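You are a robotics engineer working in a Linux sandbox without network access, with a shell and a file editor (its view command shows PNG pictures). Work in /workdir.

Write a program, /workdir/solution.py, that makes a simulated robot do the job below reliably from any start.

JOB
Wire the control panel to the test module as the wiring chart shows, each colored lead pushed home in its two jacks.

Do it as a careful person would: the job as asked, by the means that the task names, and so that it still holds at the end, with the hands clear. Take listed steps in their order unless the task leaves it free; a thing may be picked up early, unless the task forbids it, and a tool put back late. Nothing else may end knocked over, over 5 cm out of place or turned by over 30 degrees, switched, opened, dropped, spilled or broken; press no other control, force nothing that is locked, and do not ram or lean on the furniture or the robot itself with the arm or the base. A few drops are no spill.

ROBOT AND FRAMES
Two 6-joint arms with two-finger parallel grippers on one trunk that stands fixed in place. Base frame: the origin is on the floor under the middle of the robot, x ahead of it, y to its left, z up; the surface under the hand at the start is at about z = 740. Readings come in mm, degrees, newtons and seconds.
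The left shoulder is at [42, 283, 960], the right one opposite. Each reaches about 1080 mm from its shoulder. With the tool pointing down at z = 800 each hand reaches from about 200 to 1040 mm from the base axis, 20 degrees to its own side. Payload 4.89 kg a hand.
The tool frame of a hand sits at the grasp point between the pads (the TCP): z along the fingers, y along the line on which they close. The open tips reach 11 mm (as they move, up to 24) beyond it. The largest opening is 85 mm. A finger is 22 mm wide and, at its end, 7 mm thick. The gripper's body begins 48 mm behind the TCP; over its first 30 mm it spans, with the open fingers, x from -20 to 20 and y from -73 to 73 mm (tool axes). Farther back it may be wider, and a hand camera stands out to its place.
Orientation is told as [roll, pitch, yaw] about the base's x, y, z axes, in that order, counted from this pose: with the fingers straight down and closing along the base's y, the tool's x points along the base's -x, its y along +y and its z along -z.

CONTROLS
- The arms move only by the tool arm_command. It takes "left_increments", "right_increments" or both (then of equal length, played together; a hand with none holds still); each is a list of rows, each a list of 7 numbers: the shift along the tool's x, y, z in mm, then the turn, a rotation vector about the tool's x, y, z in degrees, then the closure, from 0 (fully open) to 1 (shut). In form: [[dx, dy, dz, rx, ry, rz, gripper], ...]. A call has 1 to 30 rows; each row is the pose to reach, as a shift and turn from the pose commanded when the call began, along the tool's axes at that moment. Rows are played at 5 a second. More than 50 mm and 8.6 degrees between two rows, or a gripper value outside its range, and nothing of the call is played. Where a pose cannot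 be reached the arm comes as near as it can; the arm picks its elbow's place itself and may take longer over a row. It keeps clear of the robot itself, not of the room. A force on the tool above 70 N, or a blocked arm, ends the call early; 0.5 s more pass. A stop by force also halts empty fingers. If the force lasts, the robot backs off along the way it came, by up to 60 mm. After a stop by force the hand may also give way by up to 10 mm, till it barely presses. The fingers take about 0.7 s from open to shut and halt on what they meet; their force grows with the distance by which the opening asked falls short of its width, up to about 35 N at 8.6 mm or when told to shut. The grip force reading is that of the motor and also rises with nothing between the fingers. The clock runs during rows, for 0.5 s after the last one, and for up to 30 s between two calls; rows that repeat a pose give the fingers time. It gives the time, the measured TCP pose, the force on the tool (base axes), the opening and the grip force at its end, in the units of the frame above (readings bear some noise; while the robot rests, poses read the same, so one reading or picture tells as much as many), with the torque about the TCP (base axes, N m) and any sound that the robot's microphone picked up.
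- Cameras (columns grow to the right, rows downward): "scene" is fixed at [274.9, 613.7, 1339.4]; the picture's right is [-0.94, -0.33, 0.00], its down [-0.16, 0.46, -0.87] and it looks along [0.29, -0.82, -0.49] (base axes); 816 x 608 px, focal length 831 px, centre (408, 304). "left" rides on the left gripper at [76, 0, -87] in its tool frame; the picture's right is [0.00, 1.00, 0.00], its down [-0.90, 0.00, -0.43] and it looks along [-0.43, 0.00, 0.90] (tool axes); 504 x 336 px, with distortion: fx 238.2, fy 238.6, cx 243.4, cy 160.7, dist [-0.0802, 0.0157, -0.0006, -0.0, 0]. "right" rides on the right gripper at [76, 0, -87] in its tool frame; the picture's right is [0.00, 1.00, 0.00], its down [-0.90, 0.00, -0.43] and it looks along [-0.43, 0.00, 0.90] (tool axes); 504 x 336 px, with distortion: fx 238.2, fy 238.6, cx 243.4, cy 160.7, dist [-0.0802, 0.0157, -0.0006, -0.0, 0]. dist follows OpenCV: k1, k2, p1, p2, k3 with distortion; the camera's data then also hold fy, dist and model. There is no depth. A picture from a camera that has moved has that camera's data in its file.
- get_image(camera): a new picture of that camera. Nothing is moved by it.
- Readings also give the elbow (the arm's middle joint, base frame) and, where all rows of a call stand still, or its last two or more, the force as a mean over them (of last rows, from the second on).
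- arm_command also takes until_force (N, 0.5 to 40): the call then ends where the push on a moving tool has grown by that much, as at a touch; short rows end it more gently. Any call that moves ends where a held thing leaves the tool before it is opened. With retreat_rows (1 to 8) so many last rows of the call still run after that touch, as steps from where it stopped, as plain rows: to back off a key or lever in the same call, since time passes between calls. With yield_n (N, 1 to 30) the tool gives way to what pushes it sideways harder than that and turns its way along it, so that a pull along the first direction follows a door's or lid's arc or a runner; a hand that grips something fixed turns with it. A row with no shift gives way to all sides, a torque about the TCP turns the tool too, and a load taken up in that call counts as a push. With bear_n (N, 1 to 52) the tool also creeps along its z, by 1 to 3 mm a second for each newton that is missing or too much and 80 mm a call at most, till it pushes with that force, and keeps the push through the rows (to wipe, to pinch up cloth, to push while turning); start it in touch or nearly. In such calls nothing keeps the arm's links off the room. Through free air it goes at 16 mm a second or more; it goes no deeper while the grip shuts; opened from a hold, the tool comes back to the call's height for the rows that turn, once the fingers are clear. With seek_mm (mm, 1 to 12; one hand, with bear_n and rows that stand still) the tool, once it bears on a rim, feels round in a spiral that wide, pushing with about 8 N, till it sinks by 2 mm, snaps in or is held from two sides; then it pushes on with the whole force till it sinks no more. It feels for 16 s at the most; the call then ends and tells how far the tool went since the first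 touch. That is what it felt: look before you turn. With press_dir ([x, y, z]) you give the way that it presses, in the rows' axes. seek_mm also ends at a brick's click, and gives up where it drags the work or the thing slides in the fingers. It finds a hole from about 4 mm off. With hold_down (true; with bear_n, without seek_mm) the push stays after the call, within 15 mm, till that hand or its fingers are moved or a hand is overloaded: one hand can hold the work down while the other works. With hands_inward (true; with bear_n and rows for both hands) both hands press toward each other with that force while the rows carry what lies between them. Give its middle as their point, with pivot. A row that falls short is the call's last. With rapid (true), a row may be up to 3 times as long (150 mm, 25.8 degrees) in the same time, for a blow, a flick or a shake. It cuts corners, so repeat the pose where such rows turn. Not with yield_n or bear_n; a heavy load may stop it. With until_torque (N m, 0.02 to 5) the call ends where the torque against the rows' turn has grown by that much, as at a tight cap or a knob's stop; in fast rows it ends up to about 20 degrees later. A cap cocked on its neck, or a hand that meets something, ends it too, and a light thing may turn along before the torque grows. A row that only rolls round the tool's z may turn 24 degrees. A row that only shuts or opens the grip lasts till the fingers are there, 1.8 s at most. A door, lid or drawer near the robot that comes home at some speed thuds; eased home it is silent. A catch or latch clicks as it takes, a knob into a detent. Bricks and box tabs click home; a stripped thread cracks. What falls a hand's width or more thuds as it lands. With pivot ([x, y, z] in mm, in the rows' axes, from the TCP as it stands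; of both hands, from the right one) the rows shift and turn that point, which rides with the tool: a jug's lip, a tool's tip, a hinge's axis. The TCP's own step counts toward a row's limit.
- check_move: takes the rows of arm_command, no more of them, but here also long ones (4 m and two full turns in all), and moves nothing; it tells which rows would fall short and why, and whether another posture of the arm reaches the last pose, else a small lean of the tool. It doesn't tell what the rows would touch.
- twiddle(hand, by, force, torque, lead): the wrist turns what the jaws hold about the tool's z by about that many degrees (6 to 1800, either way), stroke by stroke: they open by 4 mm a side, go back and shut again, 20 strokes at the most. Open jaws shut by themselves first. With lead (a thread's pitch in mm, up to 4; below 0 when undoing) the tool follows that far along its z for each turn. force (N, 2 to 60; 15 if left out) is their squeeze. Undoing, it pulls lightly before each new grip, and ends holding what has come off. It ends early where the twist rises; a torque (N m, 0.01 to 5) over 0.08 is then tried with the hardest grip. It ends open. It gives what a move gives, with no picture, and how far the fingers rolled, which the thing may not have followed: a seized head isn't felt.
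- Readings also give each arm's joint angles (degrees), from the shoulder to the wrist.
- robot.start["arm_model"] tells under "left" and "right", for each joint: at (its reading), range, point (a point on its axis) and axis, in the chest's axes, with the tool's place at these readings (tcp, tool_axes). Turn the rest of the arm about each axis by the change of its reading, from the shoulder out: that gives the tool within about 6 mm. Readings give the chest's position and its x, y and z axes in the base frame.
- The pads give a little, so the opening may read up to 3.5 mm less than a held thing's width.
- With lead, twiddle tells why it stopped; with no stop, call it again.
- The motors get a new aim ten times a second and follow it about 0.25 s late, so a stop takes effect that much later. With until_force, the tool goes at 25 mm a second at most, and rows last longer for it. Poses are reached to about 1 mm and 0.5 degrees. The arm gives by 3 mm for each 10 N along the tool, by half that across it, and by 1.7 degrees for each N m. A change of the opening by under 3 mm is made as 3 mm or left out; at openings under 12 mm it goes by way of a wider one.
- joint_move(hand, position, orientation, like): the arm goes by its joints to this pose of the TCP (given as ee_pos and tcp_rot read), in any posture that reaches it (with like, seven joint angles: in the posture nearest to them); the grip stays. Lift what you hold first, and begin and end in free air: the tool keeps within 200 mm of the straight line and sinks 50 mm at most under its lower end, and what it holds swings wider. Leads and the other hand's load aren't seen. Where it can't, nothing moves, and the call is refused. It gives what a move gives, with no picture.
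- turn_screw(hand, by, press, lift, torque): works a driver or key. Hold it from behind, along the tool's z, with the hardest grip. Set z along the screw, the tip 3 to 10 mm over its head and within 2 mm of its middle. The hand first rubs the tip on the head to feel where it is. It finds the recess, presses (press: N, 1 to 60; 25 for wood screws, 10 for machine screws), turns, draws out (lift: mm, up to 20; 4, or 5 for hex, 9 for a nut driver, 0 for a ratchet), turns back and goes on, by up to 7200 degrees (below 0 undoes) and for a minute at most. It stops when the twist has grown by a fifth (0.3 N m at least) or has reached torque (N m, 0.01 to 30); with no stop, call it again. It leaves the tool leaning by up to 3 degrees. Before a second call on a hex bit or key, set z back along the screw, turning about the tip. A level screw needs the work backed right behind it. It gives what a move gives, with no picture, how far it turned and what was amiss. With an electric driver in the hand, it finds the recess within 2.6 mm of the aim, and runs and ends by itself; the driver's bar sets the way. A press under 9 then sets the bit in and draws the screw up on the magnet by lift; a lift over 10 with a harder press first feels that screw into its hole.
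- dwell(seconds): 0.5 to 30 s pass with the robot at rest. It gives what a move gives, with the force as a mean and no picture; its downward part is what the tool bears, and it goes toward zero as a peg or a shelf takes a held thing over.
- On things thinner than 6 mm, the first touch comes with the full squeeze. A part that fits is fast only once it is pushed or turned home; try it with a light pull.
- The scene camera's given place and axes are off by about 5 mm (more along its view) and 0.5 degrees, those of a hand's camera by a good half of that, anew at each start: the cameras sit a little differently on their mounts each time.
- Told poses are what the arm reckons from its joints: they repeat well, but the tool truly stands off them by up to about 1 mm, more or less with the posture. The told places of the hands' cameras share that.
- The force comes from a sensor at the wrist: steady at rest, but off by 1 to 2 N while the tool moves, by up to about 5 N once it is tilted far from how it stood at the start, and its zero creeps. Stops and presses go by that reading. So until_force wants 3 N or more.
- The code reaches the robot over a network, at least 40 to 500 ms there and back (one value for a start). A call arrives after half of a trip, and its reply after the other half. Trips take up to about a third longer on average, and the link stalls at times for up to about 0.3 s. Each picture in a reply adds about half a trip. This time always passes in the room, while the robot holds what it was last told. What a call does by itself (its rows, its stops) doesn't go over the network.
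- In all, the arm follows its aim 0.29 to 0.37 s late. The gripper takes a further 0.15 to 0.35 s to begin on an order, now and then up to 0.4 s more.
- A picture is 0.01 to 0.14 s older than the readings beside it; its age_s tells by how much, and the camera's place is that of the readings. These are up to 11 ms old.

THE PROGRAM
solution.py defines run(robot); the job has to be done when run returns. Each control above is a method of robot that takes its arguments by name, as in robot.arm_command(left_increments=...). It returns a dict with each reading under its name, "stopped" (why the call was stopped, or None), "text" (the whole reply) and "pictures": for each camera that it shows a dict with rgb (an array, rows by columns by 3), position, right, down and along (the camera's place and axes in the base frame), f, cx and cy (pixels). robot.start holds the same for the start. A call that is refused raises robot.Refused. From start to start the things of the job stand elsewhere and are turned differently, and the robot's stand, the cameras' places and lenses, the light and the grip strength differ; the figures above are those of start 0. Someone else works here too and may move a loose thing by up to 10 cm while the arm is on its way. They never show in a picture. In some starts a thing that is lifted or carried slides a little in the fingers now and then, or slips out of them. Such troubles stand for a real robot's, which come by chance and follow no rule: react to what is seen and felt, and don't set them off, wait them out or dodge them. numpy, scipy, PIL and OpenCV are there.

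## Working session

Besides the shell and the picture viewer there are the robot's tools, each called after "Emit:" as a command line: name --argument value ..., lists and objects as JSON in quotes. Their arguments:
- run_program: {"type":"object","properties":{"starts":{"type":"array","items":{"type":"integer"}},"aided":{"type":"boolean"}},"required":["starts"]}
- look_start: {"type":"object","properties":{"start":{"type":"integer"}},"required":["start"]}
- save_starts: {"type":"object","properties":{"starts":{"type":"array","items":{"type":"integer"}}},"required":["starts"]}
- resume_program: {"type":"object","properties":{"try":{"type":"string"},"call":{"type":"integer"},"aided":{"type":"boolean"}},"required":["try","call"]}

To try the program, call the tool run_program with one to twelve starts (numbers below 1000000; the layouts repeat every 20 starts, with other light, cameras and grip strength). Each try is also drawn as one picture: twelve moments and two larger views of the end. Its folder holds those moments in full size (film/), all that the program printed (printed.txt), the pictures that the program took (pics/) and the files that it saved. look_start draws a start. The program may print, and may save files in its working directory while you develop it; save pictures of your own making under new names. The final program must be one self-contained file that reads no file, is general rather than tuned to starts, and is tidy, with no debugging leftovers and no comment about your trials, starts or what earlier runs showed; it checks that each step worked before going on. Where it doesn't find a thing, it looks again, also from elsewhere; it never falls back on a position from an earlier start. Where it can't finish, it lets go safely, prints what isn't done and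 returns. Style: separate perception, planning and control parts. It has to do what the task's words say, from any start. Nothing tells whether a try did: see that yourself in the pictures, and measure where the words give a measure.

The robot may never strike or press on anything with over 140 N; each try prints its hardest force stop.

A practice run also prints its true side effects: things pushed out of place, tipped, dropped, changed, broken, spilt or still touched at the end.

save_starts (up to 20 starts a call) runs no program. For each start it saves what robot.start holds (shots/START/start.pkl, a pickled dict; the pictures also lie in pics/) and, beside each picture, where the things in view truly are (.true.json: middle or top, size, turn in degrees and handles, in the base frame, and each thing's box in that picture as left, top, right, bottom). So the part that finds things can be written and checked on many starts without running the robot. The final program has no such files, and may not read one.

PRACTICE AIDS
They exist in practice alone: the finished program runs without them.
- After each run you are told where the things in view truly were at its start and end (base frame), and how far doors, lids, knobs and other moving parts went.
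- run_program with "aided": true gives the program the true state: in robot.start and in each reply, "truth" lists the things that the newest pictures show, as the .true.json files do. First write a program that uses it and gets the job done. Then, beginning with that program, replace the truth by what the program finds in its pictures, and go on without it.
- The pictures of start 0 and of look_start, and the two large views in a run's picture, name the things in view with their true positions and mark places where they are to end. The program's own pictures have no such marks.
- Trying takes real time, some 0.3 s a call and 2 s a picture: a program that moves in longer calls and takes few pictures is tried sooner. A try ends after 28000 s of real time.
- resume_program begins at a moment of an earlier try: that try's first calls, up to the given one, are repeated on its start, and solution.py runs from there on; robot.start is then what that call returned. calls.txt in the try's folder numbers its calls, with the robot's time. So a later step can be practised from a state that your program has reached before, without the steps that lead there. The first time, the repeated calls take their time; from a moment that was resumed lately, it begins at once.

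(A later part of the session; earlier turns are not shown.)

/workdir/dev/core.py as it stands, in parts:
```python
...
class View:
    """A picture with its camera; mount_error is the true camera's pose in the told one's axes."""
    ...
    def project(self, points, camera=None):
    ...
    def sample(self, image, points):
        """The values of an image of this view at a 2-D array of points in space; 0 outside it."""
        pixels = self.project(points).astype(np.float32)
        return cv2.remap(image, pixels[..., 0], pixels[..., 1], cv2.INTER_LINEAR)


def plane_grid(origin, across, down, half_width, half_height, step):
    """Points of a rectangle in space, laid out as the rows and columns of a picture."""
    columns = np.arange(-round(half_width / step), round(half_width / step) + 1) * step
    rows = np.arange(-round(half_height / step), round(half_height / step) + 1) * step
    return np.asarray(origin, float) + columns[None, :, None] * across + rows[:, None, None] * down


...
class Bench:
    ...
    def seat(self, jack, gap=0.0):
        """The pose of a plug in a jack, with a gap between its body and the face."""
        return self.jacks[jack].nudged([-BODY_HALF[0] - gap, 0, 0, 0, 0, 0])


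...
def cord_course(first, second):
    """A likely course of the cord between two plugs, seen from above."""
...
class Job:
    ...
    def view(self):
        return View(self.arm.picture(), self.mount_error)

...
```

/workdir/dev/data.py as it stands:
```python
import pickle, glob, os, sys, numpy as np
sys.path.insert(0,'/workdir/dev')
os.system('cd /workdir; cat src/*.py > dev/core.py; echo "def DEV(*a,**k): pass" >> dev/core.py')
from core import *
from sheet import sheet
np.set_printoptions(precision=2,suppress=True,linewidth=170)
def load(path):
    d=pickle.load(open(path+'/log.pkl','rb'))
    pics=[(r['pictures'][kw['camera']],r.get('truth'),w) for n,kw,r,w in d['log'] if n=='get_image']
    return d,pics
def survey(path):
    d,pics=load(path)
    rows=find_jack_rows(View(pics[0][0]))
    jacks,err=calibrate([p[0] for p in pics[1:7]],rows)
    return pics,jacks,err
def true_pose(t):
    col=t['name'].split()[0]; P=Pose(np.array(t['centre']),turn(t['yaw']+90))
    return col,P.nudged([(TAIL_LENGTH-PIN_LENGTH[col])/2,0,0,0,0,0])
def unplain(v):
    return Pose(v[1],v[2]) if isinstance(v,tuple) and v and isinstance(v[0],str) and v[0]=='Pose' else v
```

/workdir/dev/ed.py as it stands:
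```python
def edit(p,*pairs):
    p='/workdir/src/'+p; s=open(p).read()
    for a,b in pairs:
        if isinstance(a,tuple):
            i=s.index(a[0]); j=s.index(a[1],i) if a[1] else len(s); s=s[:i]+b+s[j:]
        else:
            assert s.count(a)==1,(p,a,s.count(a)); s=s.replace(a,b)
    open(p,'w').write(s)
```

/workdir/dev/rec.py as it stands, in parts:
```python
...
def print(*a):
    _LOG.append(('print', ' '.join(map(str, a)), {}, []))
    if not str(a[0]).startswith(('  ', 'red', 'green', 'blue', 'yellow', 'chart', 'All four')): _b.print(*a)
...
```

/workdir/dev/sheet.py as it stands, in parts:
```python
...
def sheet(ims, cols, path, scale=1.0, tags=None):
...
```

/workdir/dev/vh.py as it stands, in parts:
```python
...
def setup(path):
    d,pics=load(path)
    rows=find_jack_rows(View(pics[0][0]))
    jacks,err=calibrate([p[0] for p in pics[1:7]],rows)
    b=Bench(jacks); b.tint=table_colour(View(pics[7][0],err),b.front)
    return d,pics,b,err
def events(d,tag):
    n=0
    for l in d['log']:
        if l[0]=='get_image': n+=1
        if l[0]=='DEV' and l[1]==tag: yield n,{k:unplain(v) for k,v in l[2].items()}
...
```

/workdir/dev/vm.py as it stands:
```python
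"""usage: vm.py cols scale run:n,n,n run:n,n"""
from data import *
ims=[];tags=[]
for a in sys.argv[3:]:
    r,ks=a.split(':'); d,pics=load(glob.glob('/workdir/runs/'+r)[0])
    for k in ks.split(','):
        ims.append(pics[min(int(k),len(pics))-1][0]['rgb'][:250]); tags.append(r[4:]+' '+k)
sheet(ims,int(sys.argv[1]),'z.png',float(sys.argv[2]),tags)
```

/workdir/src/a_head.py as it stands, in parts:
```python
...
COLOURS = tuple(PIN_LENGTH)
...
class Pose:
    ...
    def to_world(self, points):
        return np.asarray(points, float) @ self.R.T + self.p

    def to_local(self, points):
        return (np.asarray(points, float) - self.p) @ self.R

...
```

Emit:
run_program --starts '[2,6,9,11]' --aided true

```text
start 2: the program ran to its end; ended at 506 s after 222 calls; force stops 0; side effects: none; picture: runs/012_start2/film.png
truly, at the start (base frame, mm): green lead middle [461.0, 189.0, 743.0]; green plug middle [574.0, 223.0, 746.0], turned -87.0 degrees; green plug middle [576.0, 165.0, 746.0], turned -87.0 degrees; red lead middle [515.0, 41.0, 744.0]; red plug middle [612.0, 109.0, 746.0], turned -68.0 degrees; red plug middle [627.0, 53.0, 746.0], turned -68.0 degrees; yellow lead middle [497.0, -28.0, 743.0]; yellow plug middle [601.0, 4.0, 746.0], turned -90.0 degrees; yellow plug middle [616.0, -44.0, 746.0], turned -88.0 degrees; blue lead middle [527.0, -99.0, 743.0]; blue plug middle [643.0, -83.0, 746.0], turned -96.0 degrees; blue plug middle [637.0, -141.0, 746.0], turned -96.0 degrees; new decoder middle [610.0, -305.0, 755.0], turned -90.0 degrees; antistatic pad middle [610.0, -305.0, 746.0], turned -90.0 degrees; stone abutment middle [700.0, 435.0, 770.0], turned -90.0 degrees; track signal middle [635.0, 470.0,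 781.0], turned 180.0 degrees
truly, at the end (base frame, mm): green lead middle [584.0, 99.0, 757.0]; green plug middle [683.0, 187.0, 780.0], turned -90.0 degrees; green plug middle [683.0, -1.0, 780.0], turned -90.0 degrees; red lead middle [589.0, 85.0, 758.0]; red plug middle [658.0, 230.0, 749.0], turned -71.0 degrees; red plug middle [681.0, -49.0, 780.0], turned -90.0 degrees; yellow lead middle [603.0, -4.0, 763.0]; yellow plug middle [681.0, 139.0, 780.0], turned -90.0 degrees; yellow plug middle [681.0, -145.0, 780.0], turned -90.0 degrees; blue lead middle [581.0, -3.0, 757.0]; blue plug middle [684.0, 91.0, 780.0], turned -90.0 degrees; blue plug middle [683.0, -97.0, 780.0], turned -90.0 degrees; wiring chart middle [927.0, 34.0, 885.0], turned -90.0 degrees; short stone pier middle [790.0, 425.0, 774.0], turned -90.0 degrees; stone abutment middle [700.0, 435.0, 770.0], turned -90.0 degrees; track signal middle [635.0, 470.0, 781.0], turned 180.0 degrees
seated 8 failures 0 505.9
cpu 31.8

start 6: the program ran to its end; ended at 822 s after 419 calls; force stops 0; side effects: none; picture: runs/012_start6/film.png
truly, at the start (base frame, mm): green lead middle [483.0, 188.0, 743.0]; green plug middle [581.0, 254.0, 746.0], turned -70.0 degrees; green plug middle [600.0, 199.0, 746.0], turned -70.0 degrees; red lead middle [538.0, 79.0, 744.0]; red plug middle [642.0, 119.0, 746.0], turned -83.0 degrees; red plug middle [649.0, 61.0, 746.0], turned -83.0 degrees; yellow lead middle [456.0, 87.0, 743.0]; yellow plug middle [568.0, 111.0, 746.0], turned -92.0 degrees; yellow plug middle [566.0, 53.0, 746.0], turned -92.0 degrees; blue lead middle [418.0, -117.0, 742.0]; blue plug middle [534.0, -102.0, 746.0], turned -97.0 degrees; blue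 plug middle [527.0, -159.0, 746.0], turned -97.0 degrees; new decoder middle [610.0, -305.0, 755.0], turned -90.0 degrees; antistatic pad middle [610.0, -305.0, 746.0], turned -90.0 degrees; scrap tray middle [505.0, -305.0, 751.0], turned -90.0 degrees; locomotive shell middle [630.0, -470.0, 819.0], turned -90.0 degrees
truly, at the end (base frame, mm): green lead middle [581.0, 92.0, 757.0]; green plug middle [683.0, 187.0, 780.0], turned -90.0 degrees; green plug middle [683.0, -1.0, 780.0], turned -90.0 degrees; red lead middle [606.0, 80.0, 766.0]; red plug middle [681.0, 235.0, 780.0], turned -90.0 degrees; red plug middle [681.0, -49.0, 780.0], turned -90.0 degrees; yellow lead middle [602.0, -2.0, 767.0]; yellow plug middle [681.0, 139.0, 780.0], turned -90.0 degrees; yellow plug middle [681.0, -145.0, 780.0], turned -90.0 degrees; blue lead middle [580.0, -2.0, 762.0]; blue plug middle [684.0, 91.0, 780.0], turned -90.0 degrees; blue plug middle [683.0, -97.0, 780.0], turned -90.0 degrees; wiring chart middle [928.0, -5.0, 885.0], turned -89.0 degrees; new decoder middle [610.0, -305.0, 755.0], turned -90.0 degrees; antistatic pad middle [610.0, -305.0, 746.0], turned -90.0 degrees; track signal middle [635.0, 470.0, 781.0], turned 180.0 degrees
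seated 8 failures 4 821.9
cpu 60.4

start 9: the program ran to its end; ended at 478 s after 238 calls; force stops 0; side effects: none; picture: runs/012_start9/film.png
truly, at the start (base frame, mm): green lead middle [533.0, 256.0, 743.0]; green plug middle [650.0, 259.0, 746.0], turned -103.0 degrees; green plug middle [637.0, 202.0, 746.0], turned -103.0 degrees; red lead middle [500.0, 86.0, 743.0]; red plug middle [591.0, 153.0, 746.0], turned -67.0 degrees; red plug middle [616.0, 100.0, 746.0], turned -73.0 degrees; yellow lead middle [520.0, 48.0, 744.0]; yellow plug middle [626.0, 6.0, 746.0], turned -129.0 degrees; yellow plug middle [593.0, -44.0, 746.0], turned -124.0 degrees; blue lead middle [418.0, -177.0, 742.0]; blue plug middle [487.0, -83.0, 746.0], turned -51.0 degrees; blue plug middle [524.0, -127.0, 746.0], turned -51.0 degrees; scrap tray middle [505.0, -305.0, 751.0], turned -90.0 degrees; new decoder middle [610.0, -305.0, 755.0], turned -90.0 degrees; stone abutment middle [700.0, 435.0, 770.0], turned -90.0 degrees; track signal middle [635.0, 470.0, 781.0], turned 180.0 degrees
truly, at the end (base frame, mm): green lead middle [581.0, 93.0, 758.0]; green plug middle [684.0, 187.0, 780.0], turned -90.0 degrees; green plug middle [683.0, -1.0, 780.0], turned -90.0 degrees; red lead middle [601.0, 93.0, 766.0]; red plug middle [681.0, 235.0, 780.0], turned -90.0 degrees; red plug middle [681.0, -49.0, 781.0], turned -90.0 degrees; yellow lead middle [603.0, -3.0, 761.0]; yellow plug middle [681.0, 139.0, 780.0], turned -90.0 degrees; yellow plug middle [681.0, -145.0, 780.0], turned -91.0 degrees; blue lead middle [580.0, -4.0, 760.0]; blue plug middle [683.0, 91.0, 780.0], turned -90.0 degrees; blue plug middle [683.0, -97.0, 780.0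], turned -90.0 degrees; wiring chart middle [920.0, 61.0, 885.0], turned -92.0 degrees; antistatic pad middle [610.0, -305.0, 746.0], turned -90.0 degrees; track signal middle [635.0, 470.0, 781.0], turned 180.0 degrees; bridge track middle [635.0, 605.0, 745.0], turned -90.0 degrees
seated 8 failures 1 477.7
cpu 36.3

start 11: the program ran to its end; ended at 2809 s after 1289 calls; force stops 0; side effects: none; picture: runs/012_start11/film.png
truly, at the start (base frame, mm): green lead middle [431.0, 184.0, 744.0]; green plug middle [530.0, 253.0, 746.0], turned -70.0 degrees; green plug middle [544.0, 197.0, 746.0], turned -71.0 degrees; red lead middle [411.0, 107.0, 744.0]; red plug middle [519.0, 133.0, 746.0], turned -90.0 degrees; red plug middle [525.0, 78.0, 746.0], turned -92.0 degrees; yellow lead middle [470.0, 43.0, 743.0]; yellow plug middle [589.0, 48.0, 746.0], turned -112.0 degrees; yellow plug middle [567.0, -6.0, 746.0], turned -112.0 degrees; blue lead middle [421.0, -89.0, 743.0]; blue plug middle [538.0, -100.0, 746.0], turned -110.0 degrees; blue plug middle [518.0, -155.0, 746.0], turned -110.0 degrees; new decoder middle [560.0, -305.0, 755.0], turned -90.0 degrees; stone abutment middle [650.0, 435.0, 770.0], turned -90.0 degrees; antistatic pad middle [560.0, -305.0, 746.0], turned -90.0 degrees; track signal middle [585.0, 470.0, 781.0], turned 180.0 degrees
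truly, at the end (base frame, mm): green lead middle [555.0, 89.0, 770.0]; green plug middle [634.0, 187.0, 780.0], turned -90.0 degrees; green plug middle [633.0, -1.0, 780.0], turned -93.0 degrees; red lead middle [579.0, 88.0, 776.0]; red plug middle [631.0, -49.0, 780.0], turned 17.0 degrees; red plug middle [631.0, 234.0, 780.0], turned -91.0 degrees; yellow lead middle [570.0, -4.0, 785.0]; yellow plug middle [631.0, 138.0, 780.0], turned -87.0 degrees; yellow plug middle [627.0, -146.0, 780.0], turned -88.0 degrees; blue lead middle [565.0, -36.0, 788.0]; blue plug middle [633.0, 91.0, 780.0], turned -90.0 degrees; blue plug middle [633.0, -97.0, 780.0], turned -90.0 degrees; new decoder middle [560.0, -305.0, 755.0], turned -90.0 degrees; antistatic pad middle [560.0, -305.0, 746.0], turned -90.0 degrees; wiring chart middle [863.0, 37.0, 885.0], turned -90.0 degrees; scrap tray middle [455.0, -305.0, 751.0], turned -90.0 degrees
Not done: these plugs aren't home: blue, yellow
seated 8 failures 104 2809.3
cpu 428.3
```

```bash
cd /workdir; python dev/show.py 012 | cut -c1-210 | head -42; cat > dev/gaps.py <<'EOF'
from vh import *
import sys
rows=[]
for path in sorted(glob.glob('/workdir/runs/'+sys.argv[1]+'*')):
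    d,pics,b,err=setup(path)
    for n,e in events(d,'gap'):
        f=e['fit']; seat=b.seat(e['jack']); gap=-seat.to_local(f['pose'].p)[0]
        T=[t for t in pics[n-1][1] if t['name']==e['colour']+' plug' and np.linalg.norm(np.array(t['centre'])-seat.p)<15]
        face=645 if b.front.p[0]<670 else 695
        tg=face-(13.8 if e['colour'] in('red','yellow') else 11.7)-T[0]['centre'][0] if T else 99
        rows.append((path[14:],n,e['jack'],gap,tg,f['hidden'],f['filled'],f['misfit']))
A=np.array([r[2:] for r in rows],float)
for j in range(8):
    a=A[(A[:,0]==j)&(np.abs(A[:,2])<1)]; print(j,len(a),'gap',np.percentile(a[:,1],[2,50,98]),'hidden',np.percentile(a[:,3],[50,90]),'filled',np.percentile(a[:,4],[2,50]))
seen=set()
for r in rows:
    if r[4]>1.5 and (r[0],r[2]) not in seen: seen.add((r[0],r[2])); print(r[:3],np.round(r[3:],2))
EOF
cd dev; python gaps.py 012
```

```text
== 012_start11 y2 y7 g4 g1 r0 r5 r0 r0 r0 r5 r5 r5 b6 b3 b3 r0 r0 r0 r0 r5 r5 r5 r5 y7 y2 y2 y2 y2 r0 r0 r0 r0 r5 r0 g4 g4 r0 y2 y2 b3 b3 b3 b3 r0 b6 b6 y7 r5
   46 r0 (591,93,57°) G49:-5,-5,26,1.5,133,4 !unplug 2 <pop@withdraw> !another plug had to come out first
   56 r5 (593,87,51°) G59:-5,-5,26,5,4,4 !descent stopped [-0.3  0.7  3.2] !fingers came down on something
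   66 r0 (594,87,51°) G69:-5,-5,26,1.5,135,4 !width 18.5 !fingers don't hold plug alone
   99 r5 (581,67,38°) G102:-1,-1,19,1.5,5.9,4 !descent stopped [0.  0.4 7.3] !fingers came down on something
   109 r5 (580,65,35°) G112:-9,-9,26,1.7,4,27 <thud@grip> !width 5.2 !fingers don't hold plug alone
   120 r5 (589,80,-84°) G123:27,-5,19,5.5,72.1,33 !unplug 7 <pop@withdraw> !another plug had to come out first
   140 b3 (538,-99,-35°) G143:-25,-5,26,5,17.5,60 H145:x-7.6 p-6.3 f0.95 w12.7 !plug has slid in fingers
   161 r0 (587,95,79°) G164:-49,-49,26,1.5,396.8,60 !unplug 3 <pop@withdraw> !another plug had to come out first
   189 r0 (590,76,-1°) G192:-17,-9,26,6.5,103.2,41 !descent stopped [-0.6  0.6  6.2] !fingers came down on something
   199 r5 (540,60,-172°) <reach> G202:-17,-9,26,7.6,92.9,37 <reach> <reach> <reach> <reach> !width 0.0 !fingers don't hold plug alone
   210 r5 (542,60,-172°) G213:-25,-9,26,1.5,29.6,40 !plug had to be laid straight first
   221 r5 (585,98,24°) G224:-33,-9,19,1.5,266.2,60 !descent stopped [ 0.5 -0.7 14.4] !fingers came down on something
   231 r5 (585,98,24°) G234:-29,-9,19,1.5,274.1,60 !descent stopped [-0.7 -0.3 13.7] !fingers came down on something
   253 y2 (590,112,18°) G256:19,-1,19,5,161.4,36 !descent stopped [1.  0.6 3.6] !fingers came down on something
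   263 y2 (590,112,19°) G266:19,-1,19,5,164.4,36 !descent stopped [0.8 0.5 4.1] !fingers came down on something
   293 r0 (588,101,22°) G296:-29,-9,19,1.5,224.3,60 !unplug 7 <pop@withdraw> !another plug had to come out first
   303 r0 (499,56,144°) <reach> <reach> !plug isn't where it was seen
   313 r0 (588,101,22°) G316:-29,-9,19,1.5,220.5,60 !descent stopped [ 0.5  0.4 12. ] !fingers came down on something
   323 r0 (542,87,-173°) G326:-5,-5,26,1.7,0,8 !plug had to be laid straight first <reach>
   334 r5 (573,54,36°) G337:-5,-5,26,1.5,0,4 !unsure {5: 1.9}
   347 r0 (599,84,57°) G350:-57,-13,19,1.5,130.5,60 !width 2.9 !fingers don't hold plug alone
   355 g4 (618,-60,40°) G358:-29,-29,19,18.5,147,60 !unplug 5 <pop@withdraw> !another plug had to come out first
   360 g4 (578,-78,-23°) G363:-41,-5,19,3,28.9,45 H365:x2.8 p-3.8 f0.93 w12.7 !again 8.8 !again 8.6
   367 r0 (626,92,35°) G370:-61,-61,19,1.5,219.8,60 !descent stopped [0.1 0.1 2.5] !plug had to be drawn into open first
   373 y2 (560,59,28°) G376:15,-5,26,1.5,8.4,4 H378:x-5.2 p4.8 f0.94 w12.7 !plug has slid in fingers
   387 b3 (558,111,31°) G390:-41,-5,19,2.8,22.2,60 H392:x6.5 p-25.5 f0.84 w13.3 !plug has slid in fingers
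   394 b3 (552,107,0°) G397:-21,-5,26,5.1,8.6,41 !width 17.7 !fingers don't hold plug alone
   400 b3 (556,107,1°) G403:-29,-29,19,6.7,8.2,42 !plug had to be drawn into open first
   406 b3 (534,121,33°) G409:-5,-5,26,3.1,0,4 H411:x-1.1 p-7.5 f0.83 w13.3 !again 3.8 !again 3.7
   414 r0 (593,33,17°) G417:-5,-5,19,2.4,1,4 !again 3.8 !again 3.7 P9.1>2.4,-0.1,-0 snap
   422 b6 (619,-69,-34°) G425:-29,-29,26,1.5,41.1,4 !plug had to be drawn into open first
   436 y7 (562,-80,-57°) G439:-9,-9,26,1.7,44,43
   445 r5 (574,-75,-53°) G448:-9,-9,26,2.5,56,43 P9>0.2,-0,-2.2 snap !unsure {6: None, 7: None} !Not done: these plugs aren't home: blue, yel
== 012_start2 b3 b6 y7 y2 g4 g1 r5 r0
   59 r0 (612,108,23°) G62:-33,-9,19,1.5,61.2,60 !descent stopped [-0.4  0.1  2. ] !again 6.5 !again 6.3 P10.9>4.3,-0.7,9.7 silent !unsure {0: None}
== 012_start6 g4 g1 r5 r0 y2 y7 y7 y7 y7 r0 r5 r5 b3 b6
   38 y2 (568,112,-2°) G41:-17,-5,19,1.5,23.1,34
   46 y7 (586,50,-15°) G49:19,-1,19,1.5,18.9,35 !plug was held back or lost on its way !unsure {0: 3.8, 5: 3.3} !unsure {5: 3.3}
   58 y7 (607,-29,-38°) G61:-9,-9,26,3.1,42,43 !plug was held back or lost on its way !unsure {0: 3.8, 5: 3.5} !unplug 0 <pop@withdraw> !unsure {5: 3.6} !unplug 5 <pop@withdraw>
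   70 y7 (595,-40,-48°) G73:-37,-37,19,1.5,22.7,52 !plug had to be drawn into open first
   91 r5 (672,-29,8°) G94:-29,-29,26,1.8,40.9,4 !plug had to be drawn into open firstTraceback (most recent call last):
  File "/workdir/dev/gaps.py", line 7, in <module>
    f=e['fit']; seat=b.seat(e['jack']); gap=-seat.to_local(f['pose'].p)[0]
                                                           ^^^^^^^^^^^
AttributeError: 'tuple' object has no attribute 'p'
```

```bash
cd /workdir/dev; sed -i "s/f\['pose'\].p/f['pose'][1]/" gaps.py; python gaps.py 012; python vm.py 4 0.8 012_start2:59,62,63,64,65,66 012_start11:10,16,17,24,31,38,45,46,49,56
```

```text
0 19 gap [0.62 1.01 1.44] hidden [0.17 0.17] filled [0.92 0.92]
1 73 gap [0.94 1.3  1.72] hidden [0.2 0.2] filled [0.92 0.92]
2 48 gap [1.04 1.56 1.99] hidden [0.19 0.2 ] filled [0.9  0.91]
3 22 gap [1.08 1.56 1.96] hidden [0.18 0.2 ] filled [0.91 0.92]
4 60 gap [0.94 1.34 1.86] hidden [0.2  0.21] filled [0.91 0.91]
5 21 gap [1.03 1.55 2.05] hidden [0.2  0.21] filled [0.91 0.92]
6 17 gap [0.98 1.43 1.85] hidden [0.19 0.19] filled [0.92 0.93]
7 37 gap [0.54 1.   1.57] hidden [0.16 0.17] filled [0.91 0.92]
('012_start11', 451, 7) [4.88 4.2  0.1  0.93 0.09]
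('012_start2', 65, 0) [-18.75  99.     0.95   0.     0.79]
('012_start6', 51, 0) [3.23 2.2  0.12 0.93 0.09]
('012_start6', 51, 5) [3.39 2.2  0.14 0.93 0.09]
```

View /workdir/dev/z.png

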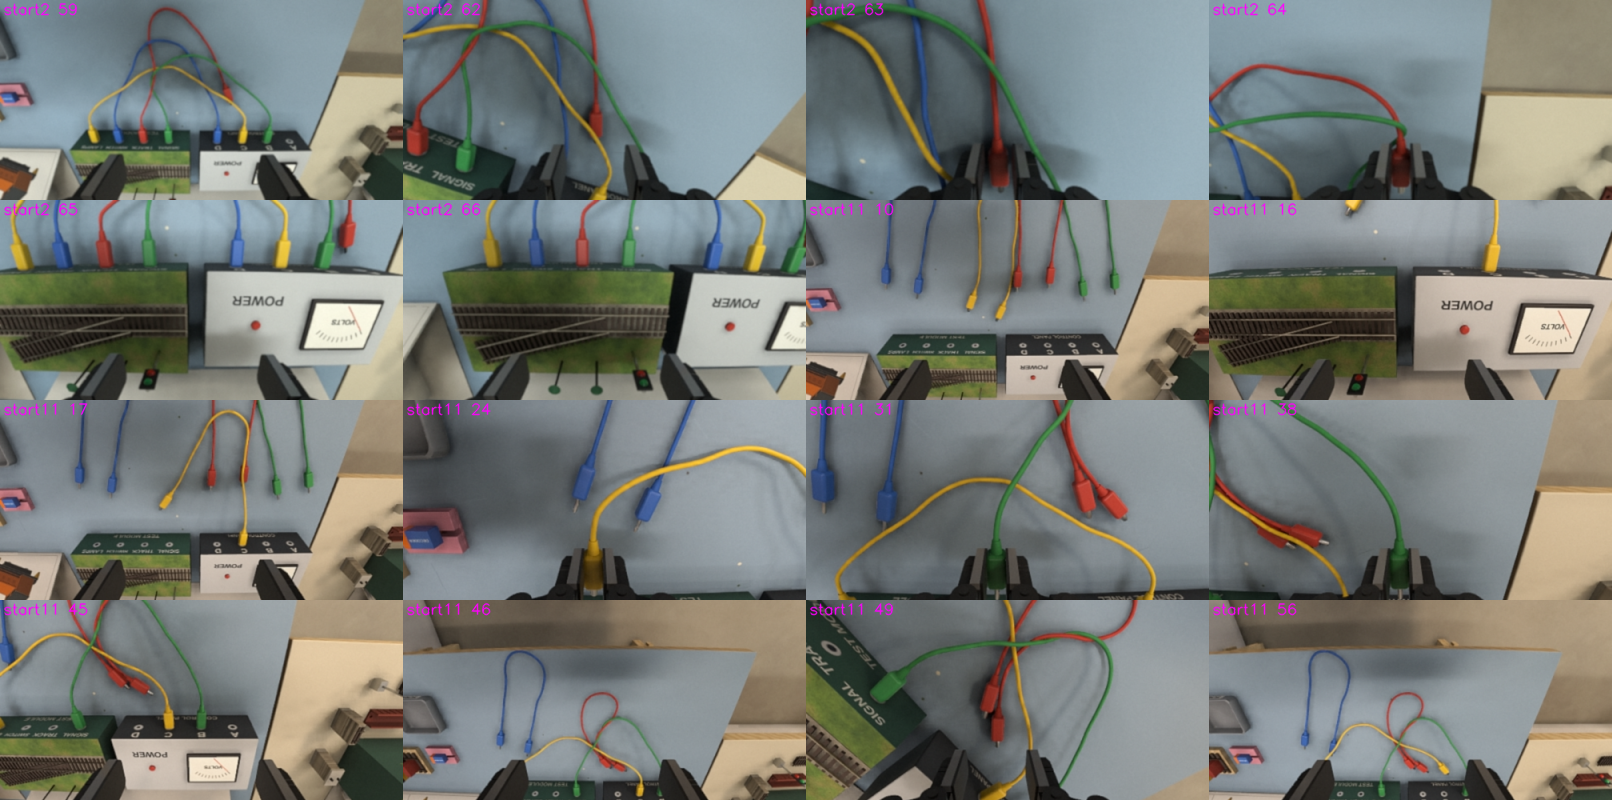

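```bash
cd /workdir/dev
cat > top.py <<'EOF'
"""rectified top views: top.py cols scale run:n,n ..."""
from vh import *
import sys
def top(view,b,scale=1.0):
    g=plane_grid(b.front.to_world([-155,0,-36]),-b.front.R[:,1],-b.front.R[:,0],290,175,1/scale)
    return (np.clip(view.sample(view.rgb,g)/255,0,1)**0.8*255).astype(np.uint8)
if __name__=='__main__':
    ims=[];tags=[]
    for a in sys.argv[3:]:
        r,ks=a.split(':'); d,pics,b,err=setup(glob.glob('/workdir/runs/'+r)[0])
        for k in ks.split(','): ims.append(top(View(pics[int(k)-1][0],err),b,float(sys.argv[2]))); tags.append(r[4:]+' '+k)
    sheet(ims,int(sys.argv[1]),'z.png',1.0,tags)
EOF
python - <<'EOF'
from vh import *
d,pics=load('/workdir/runs/005_start0')
print([np.round(p[0]['position']).tolist() for p in pics[7:11]])
EOF
python top.py 3 0.95 005_start0:9 005_start2:9 005_start6:9 005_start9:9 005_start10:9 005_start11:9 005_start13:9 005_start17:9 005_start18:9
```

```text
[[556.0, -101.0, 998.0], [422.0, -101.0, 1069.0], [423.0, -101.0, 1069.0], [572.0, 16.0, 943.0]]
numpy/_core/fromnumeric.py:3860: RuntimeWarning: Mean of empty slice.
  return _methods._mean(a, axis=axis, dtype=dtype,
numpy/_core/_methods.py:136: RuntimeWarning: invalid value encountered in divide
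  ret = um.true_divide(
```

View /workdir/dev/z.png

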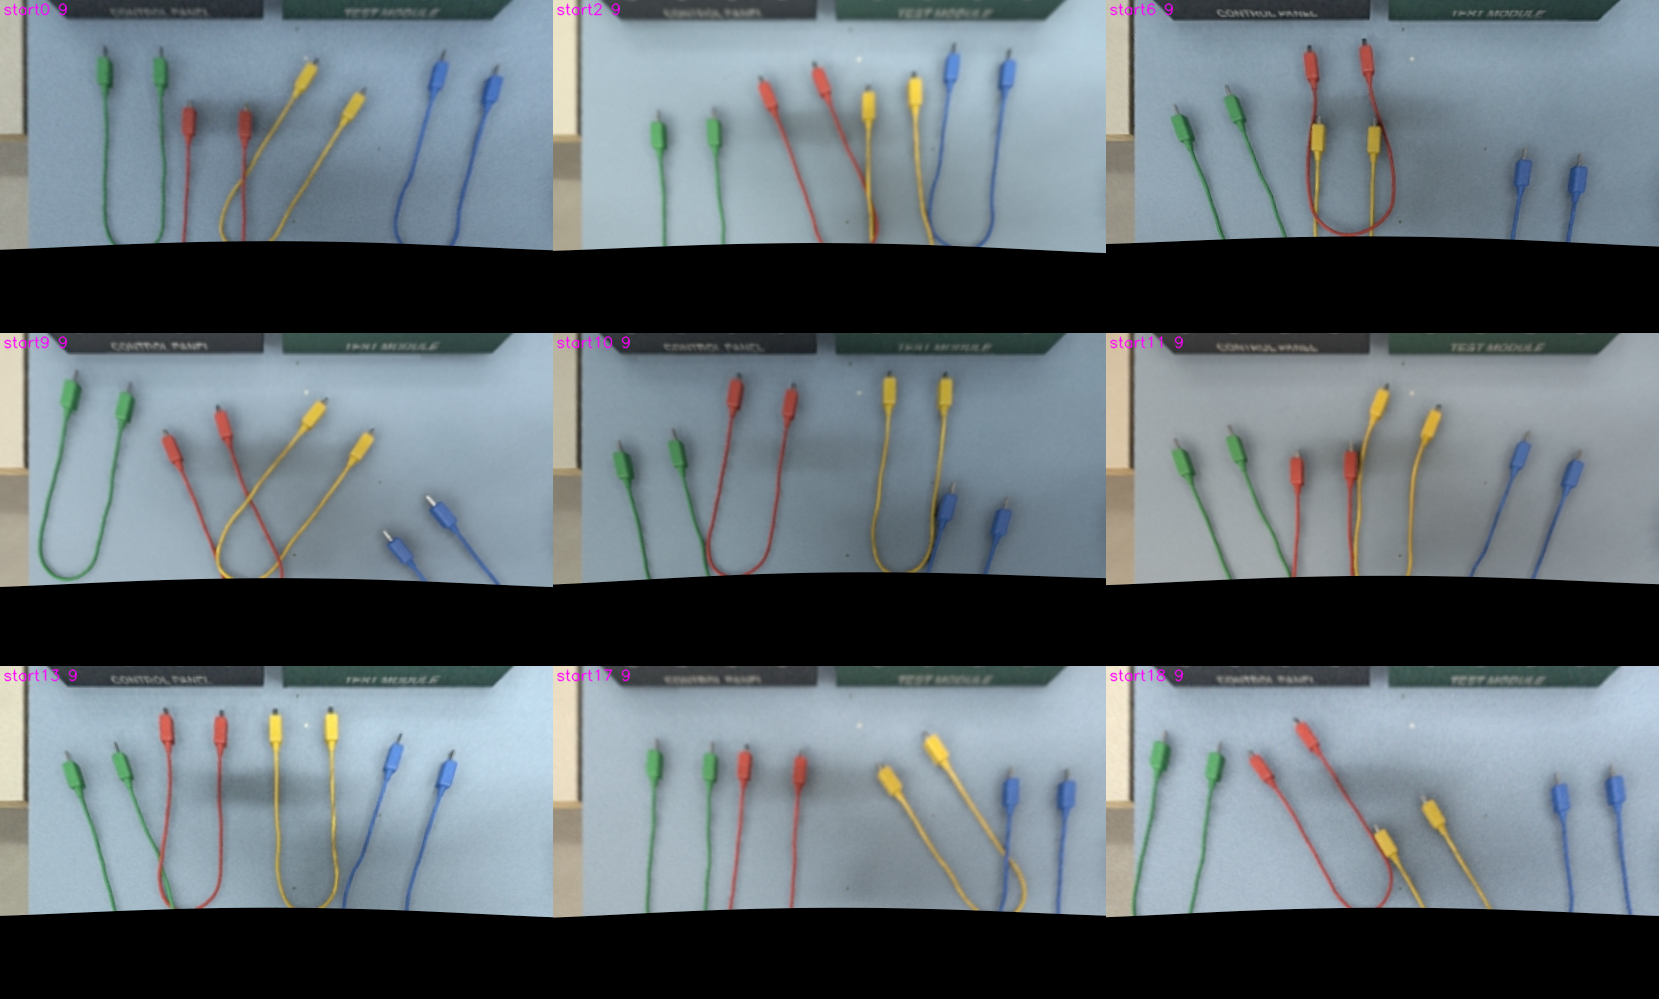

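```bash
cd /workdir/dev; cat > ov.py <<'EOF'
"""overviews with modelled cord courses: ov.py run cols [first last]"""
from vh import *
import sys
d,pics,b,err=setup(glob.glob('/workdir/runs/'+sys.argv[1])[0])
ks=[k for k,p in enumerate(pics) if 'find_tasks' in p[2] and 'find_tasks' not in pics[k-1][2]]
if len(sys.argv)>3: ks=ks[int(sys.argv[3]):int(sys.argv[4])]
ims=[]
for k in ks:
    v=View(pics[k][0],err); im=(np.clip(v.rgb/255,0,1)**0.8*255).astype(np.uint8).copy()
    T=[true_pose(t) for t in pics[k][1] if t['name'].endswith('plug')]
    for c in COLOURS:
        P=[p for cc,p in T if cc==c]
        if len(P)<2: continue
        q=cord_course(*P); s=np.linspace(0,1,len(q)); z=742+36*(np.clip(1-s/0.45,0,1)*(P[0].p[2]>770)+np.clip(1-(1-s)/0.45,0,1)*(P[1].p[2]>770))
        for u in v.project(np.c_[q,z])[::2]: cv2.circle(im,tuple(np.round(u).astype(int)),0,(0,0,0),1)
    ims.append(im[:190,60:-60])
sheet(ims,int(sys.argv[2]),'z.png',1.1,[k+1 for k in ks])
EOF
python ov.py 012_start9 4 0 8; cp z.png z1.png; python ov.py 012_start6 4 0 8; python -c "
import cv2,numpy as np
cv2.imwrite('z.png',np.vstack([cv2.imread('z1.png'),cv2.imread('z.png')]))"; python show.py 012_start9
```

```text
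== 012_start9 y7 y2 g4 g1 r0 r5 r5 b6 b3
   46 r5 (669,92,34°) G49:-29,-29,26,1.6,40.8,4 !plug had to be drawn into open first
   61 b6 (521,-129,39°) G64:-5,-5,26,1.5,0,4 H66:x-1.7 p-10.8 f0.94 w13.3
```

View /workdir/dev/z.png

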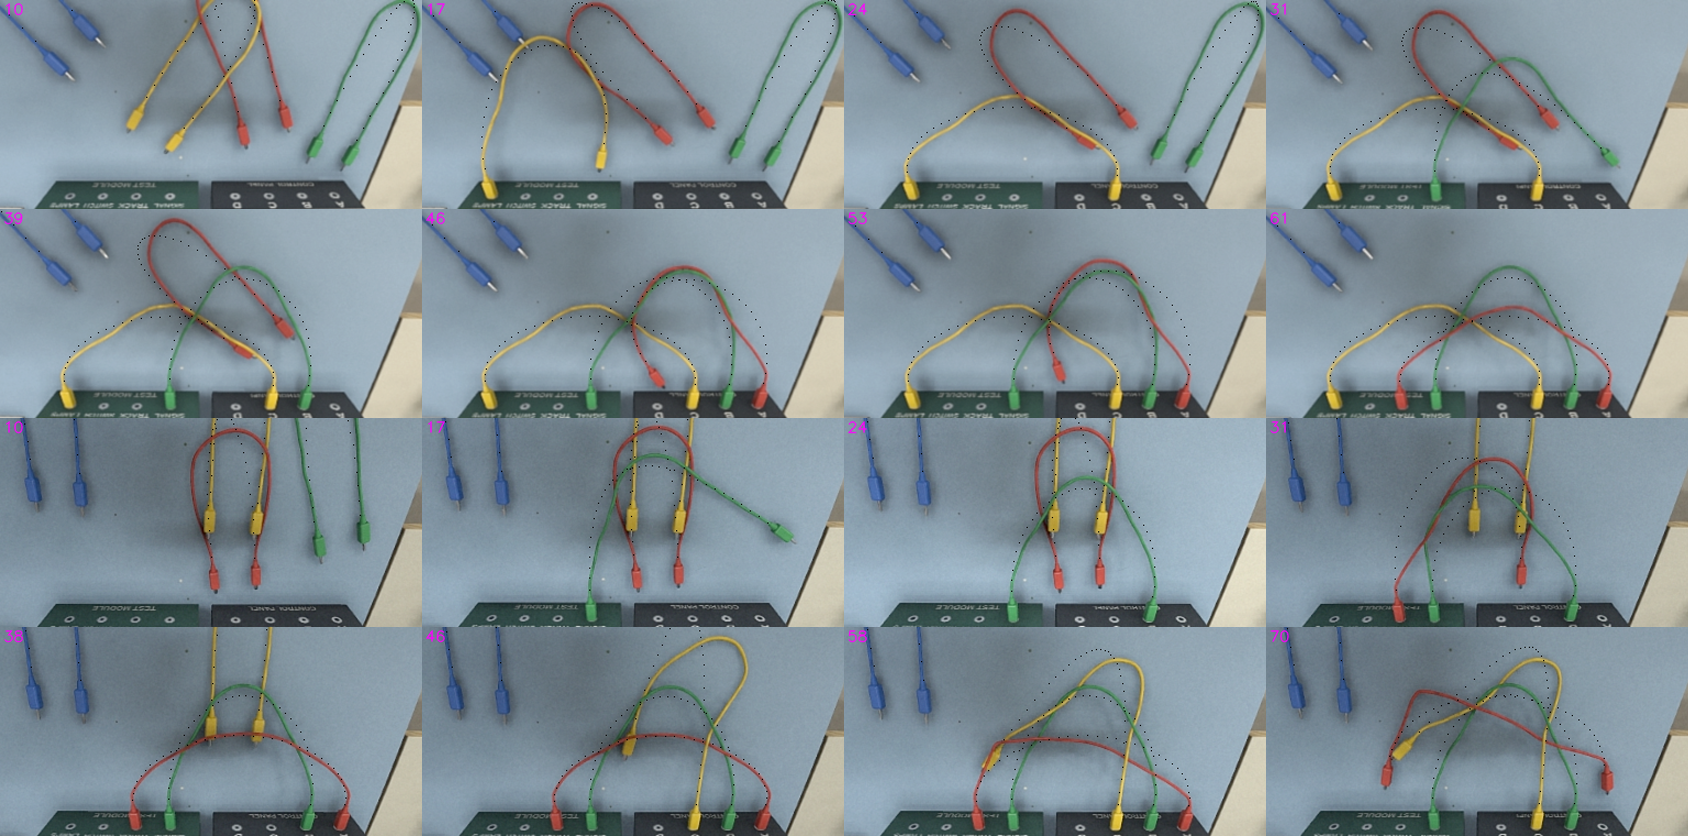

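```bash
cd /workdir; wc -l src/*.py
```

```text
   97 src/a_head.py
   78 src/b_view.py
  101 src/c_jacks.py
   79 src/d_chart.py
  267 src/e_plugs.py
  187 src/f_plan.py
   91 src/g_arm.py
  353 src/h_job.py
 1253 total
```

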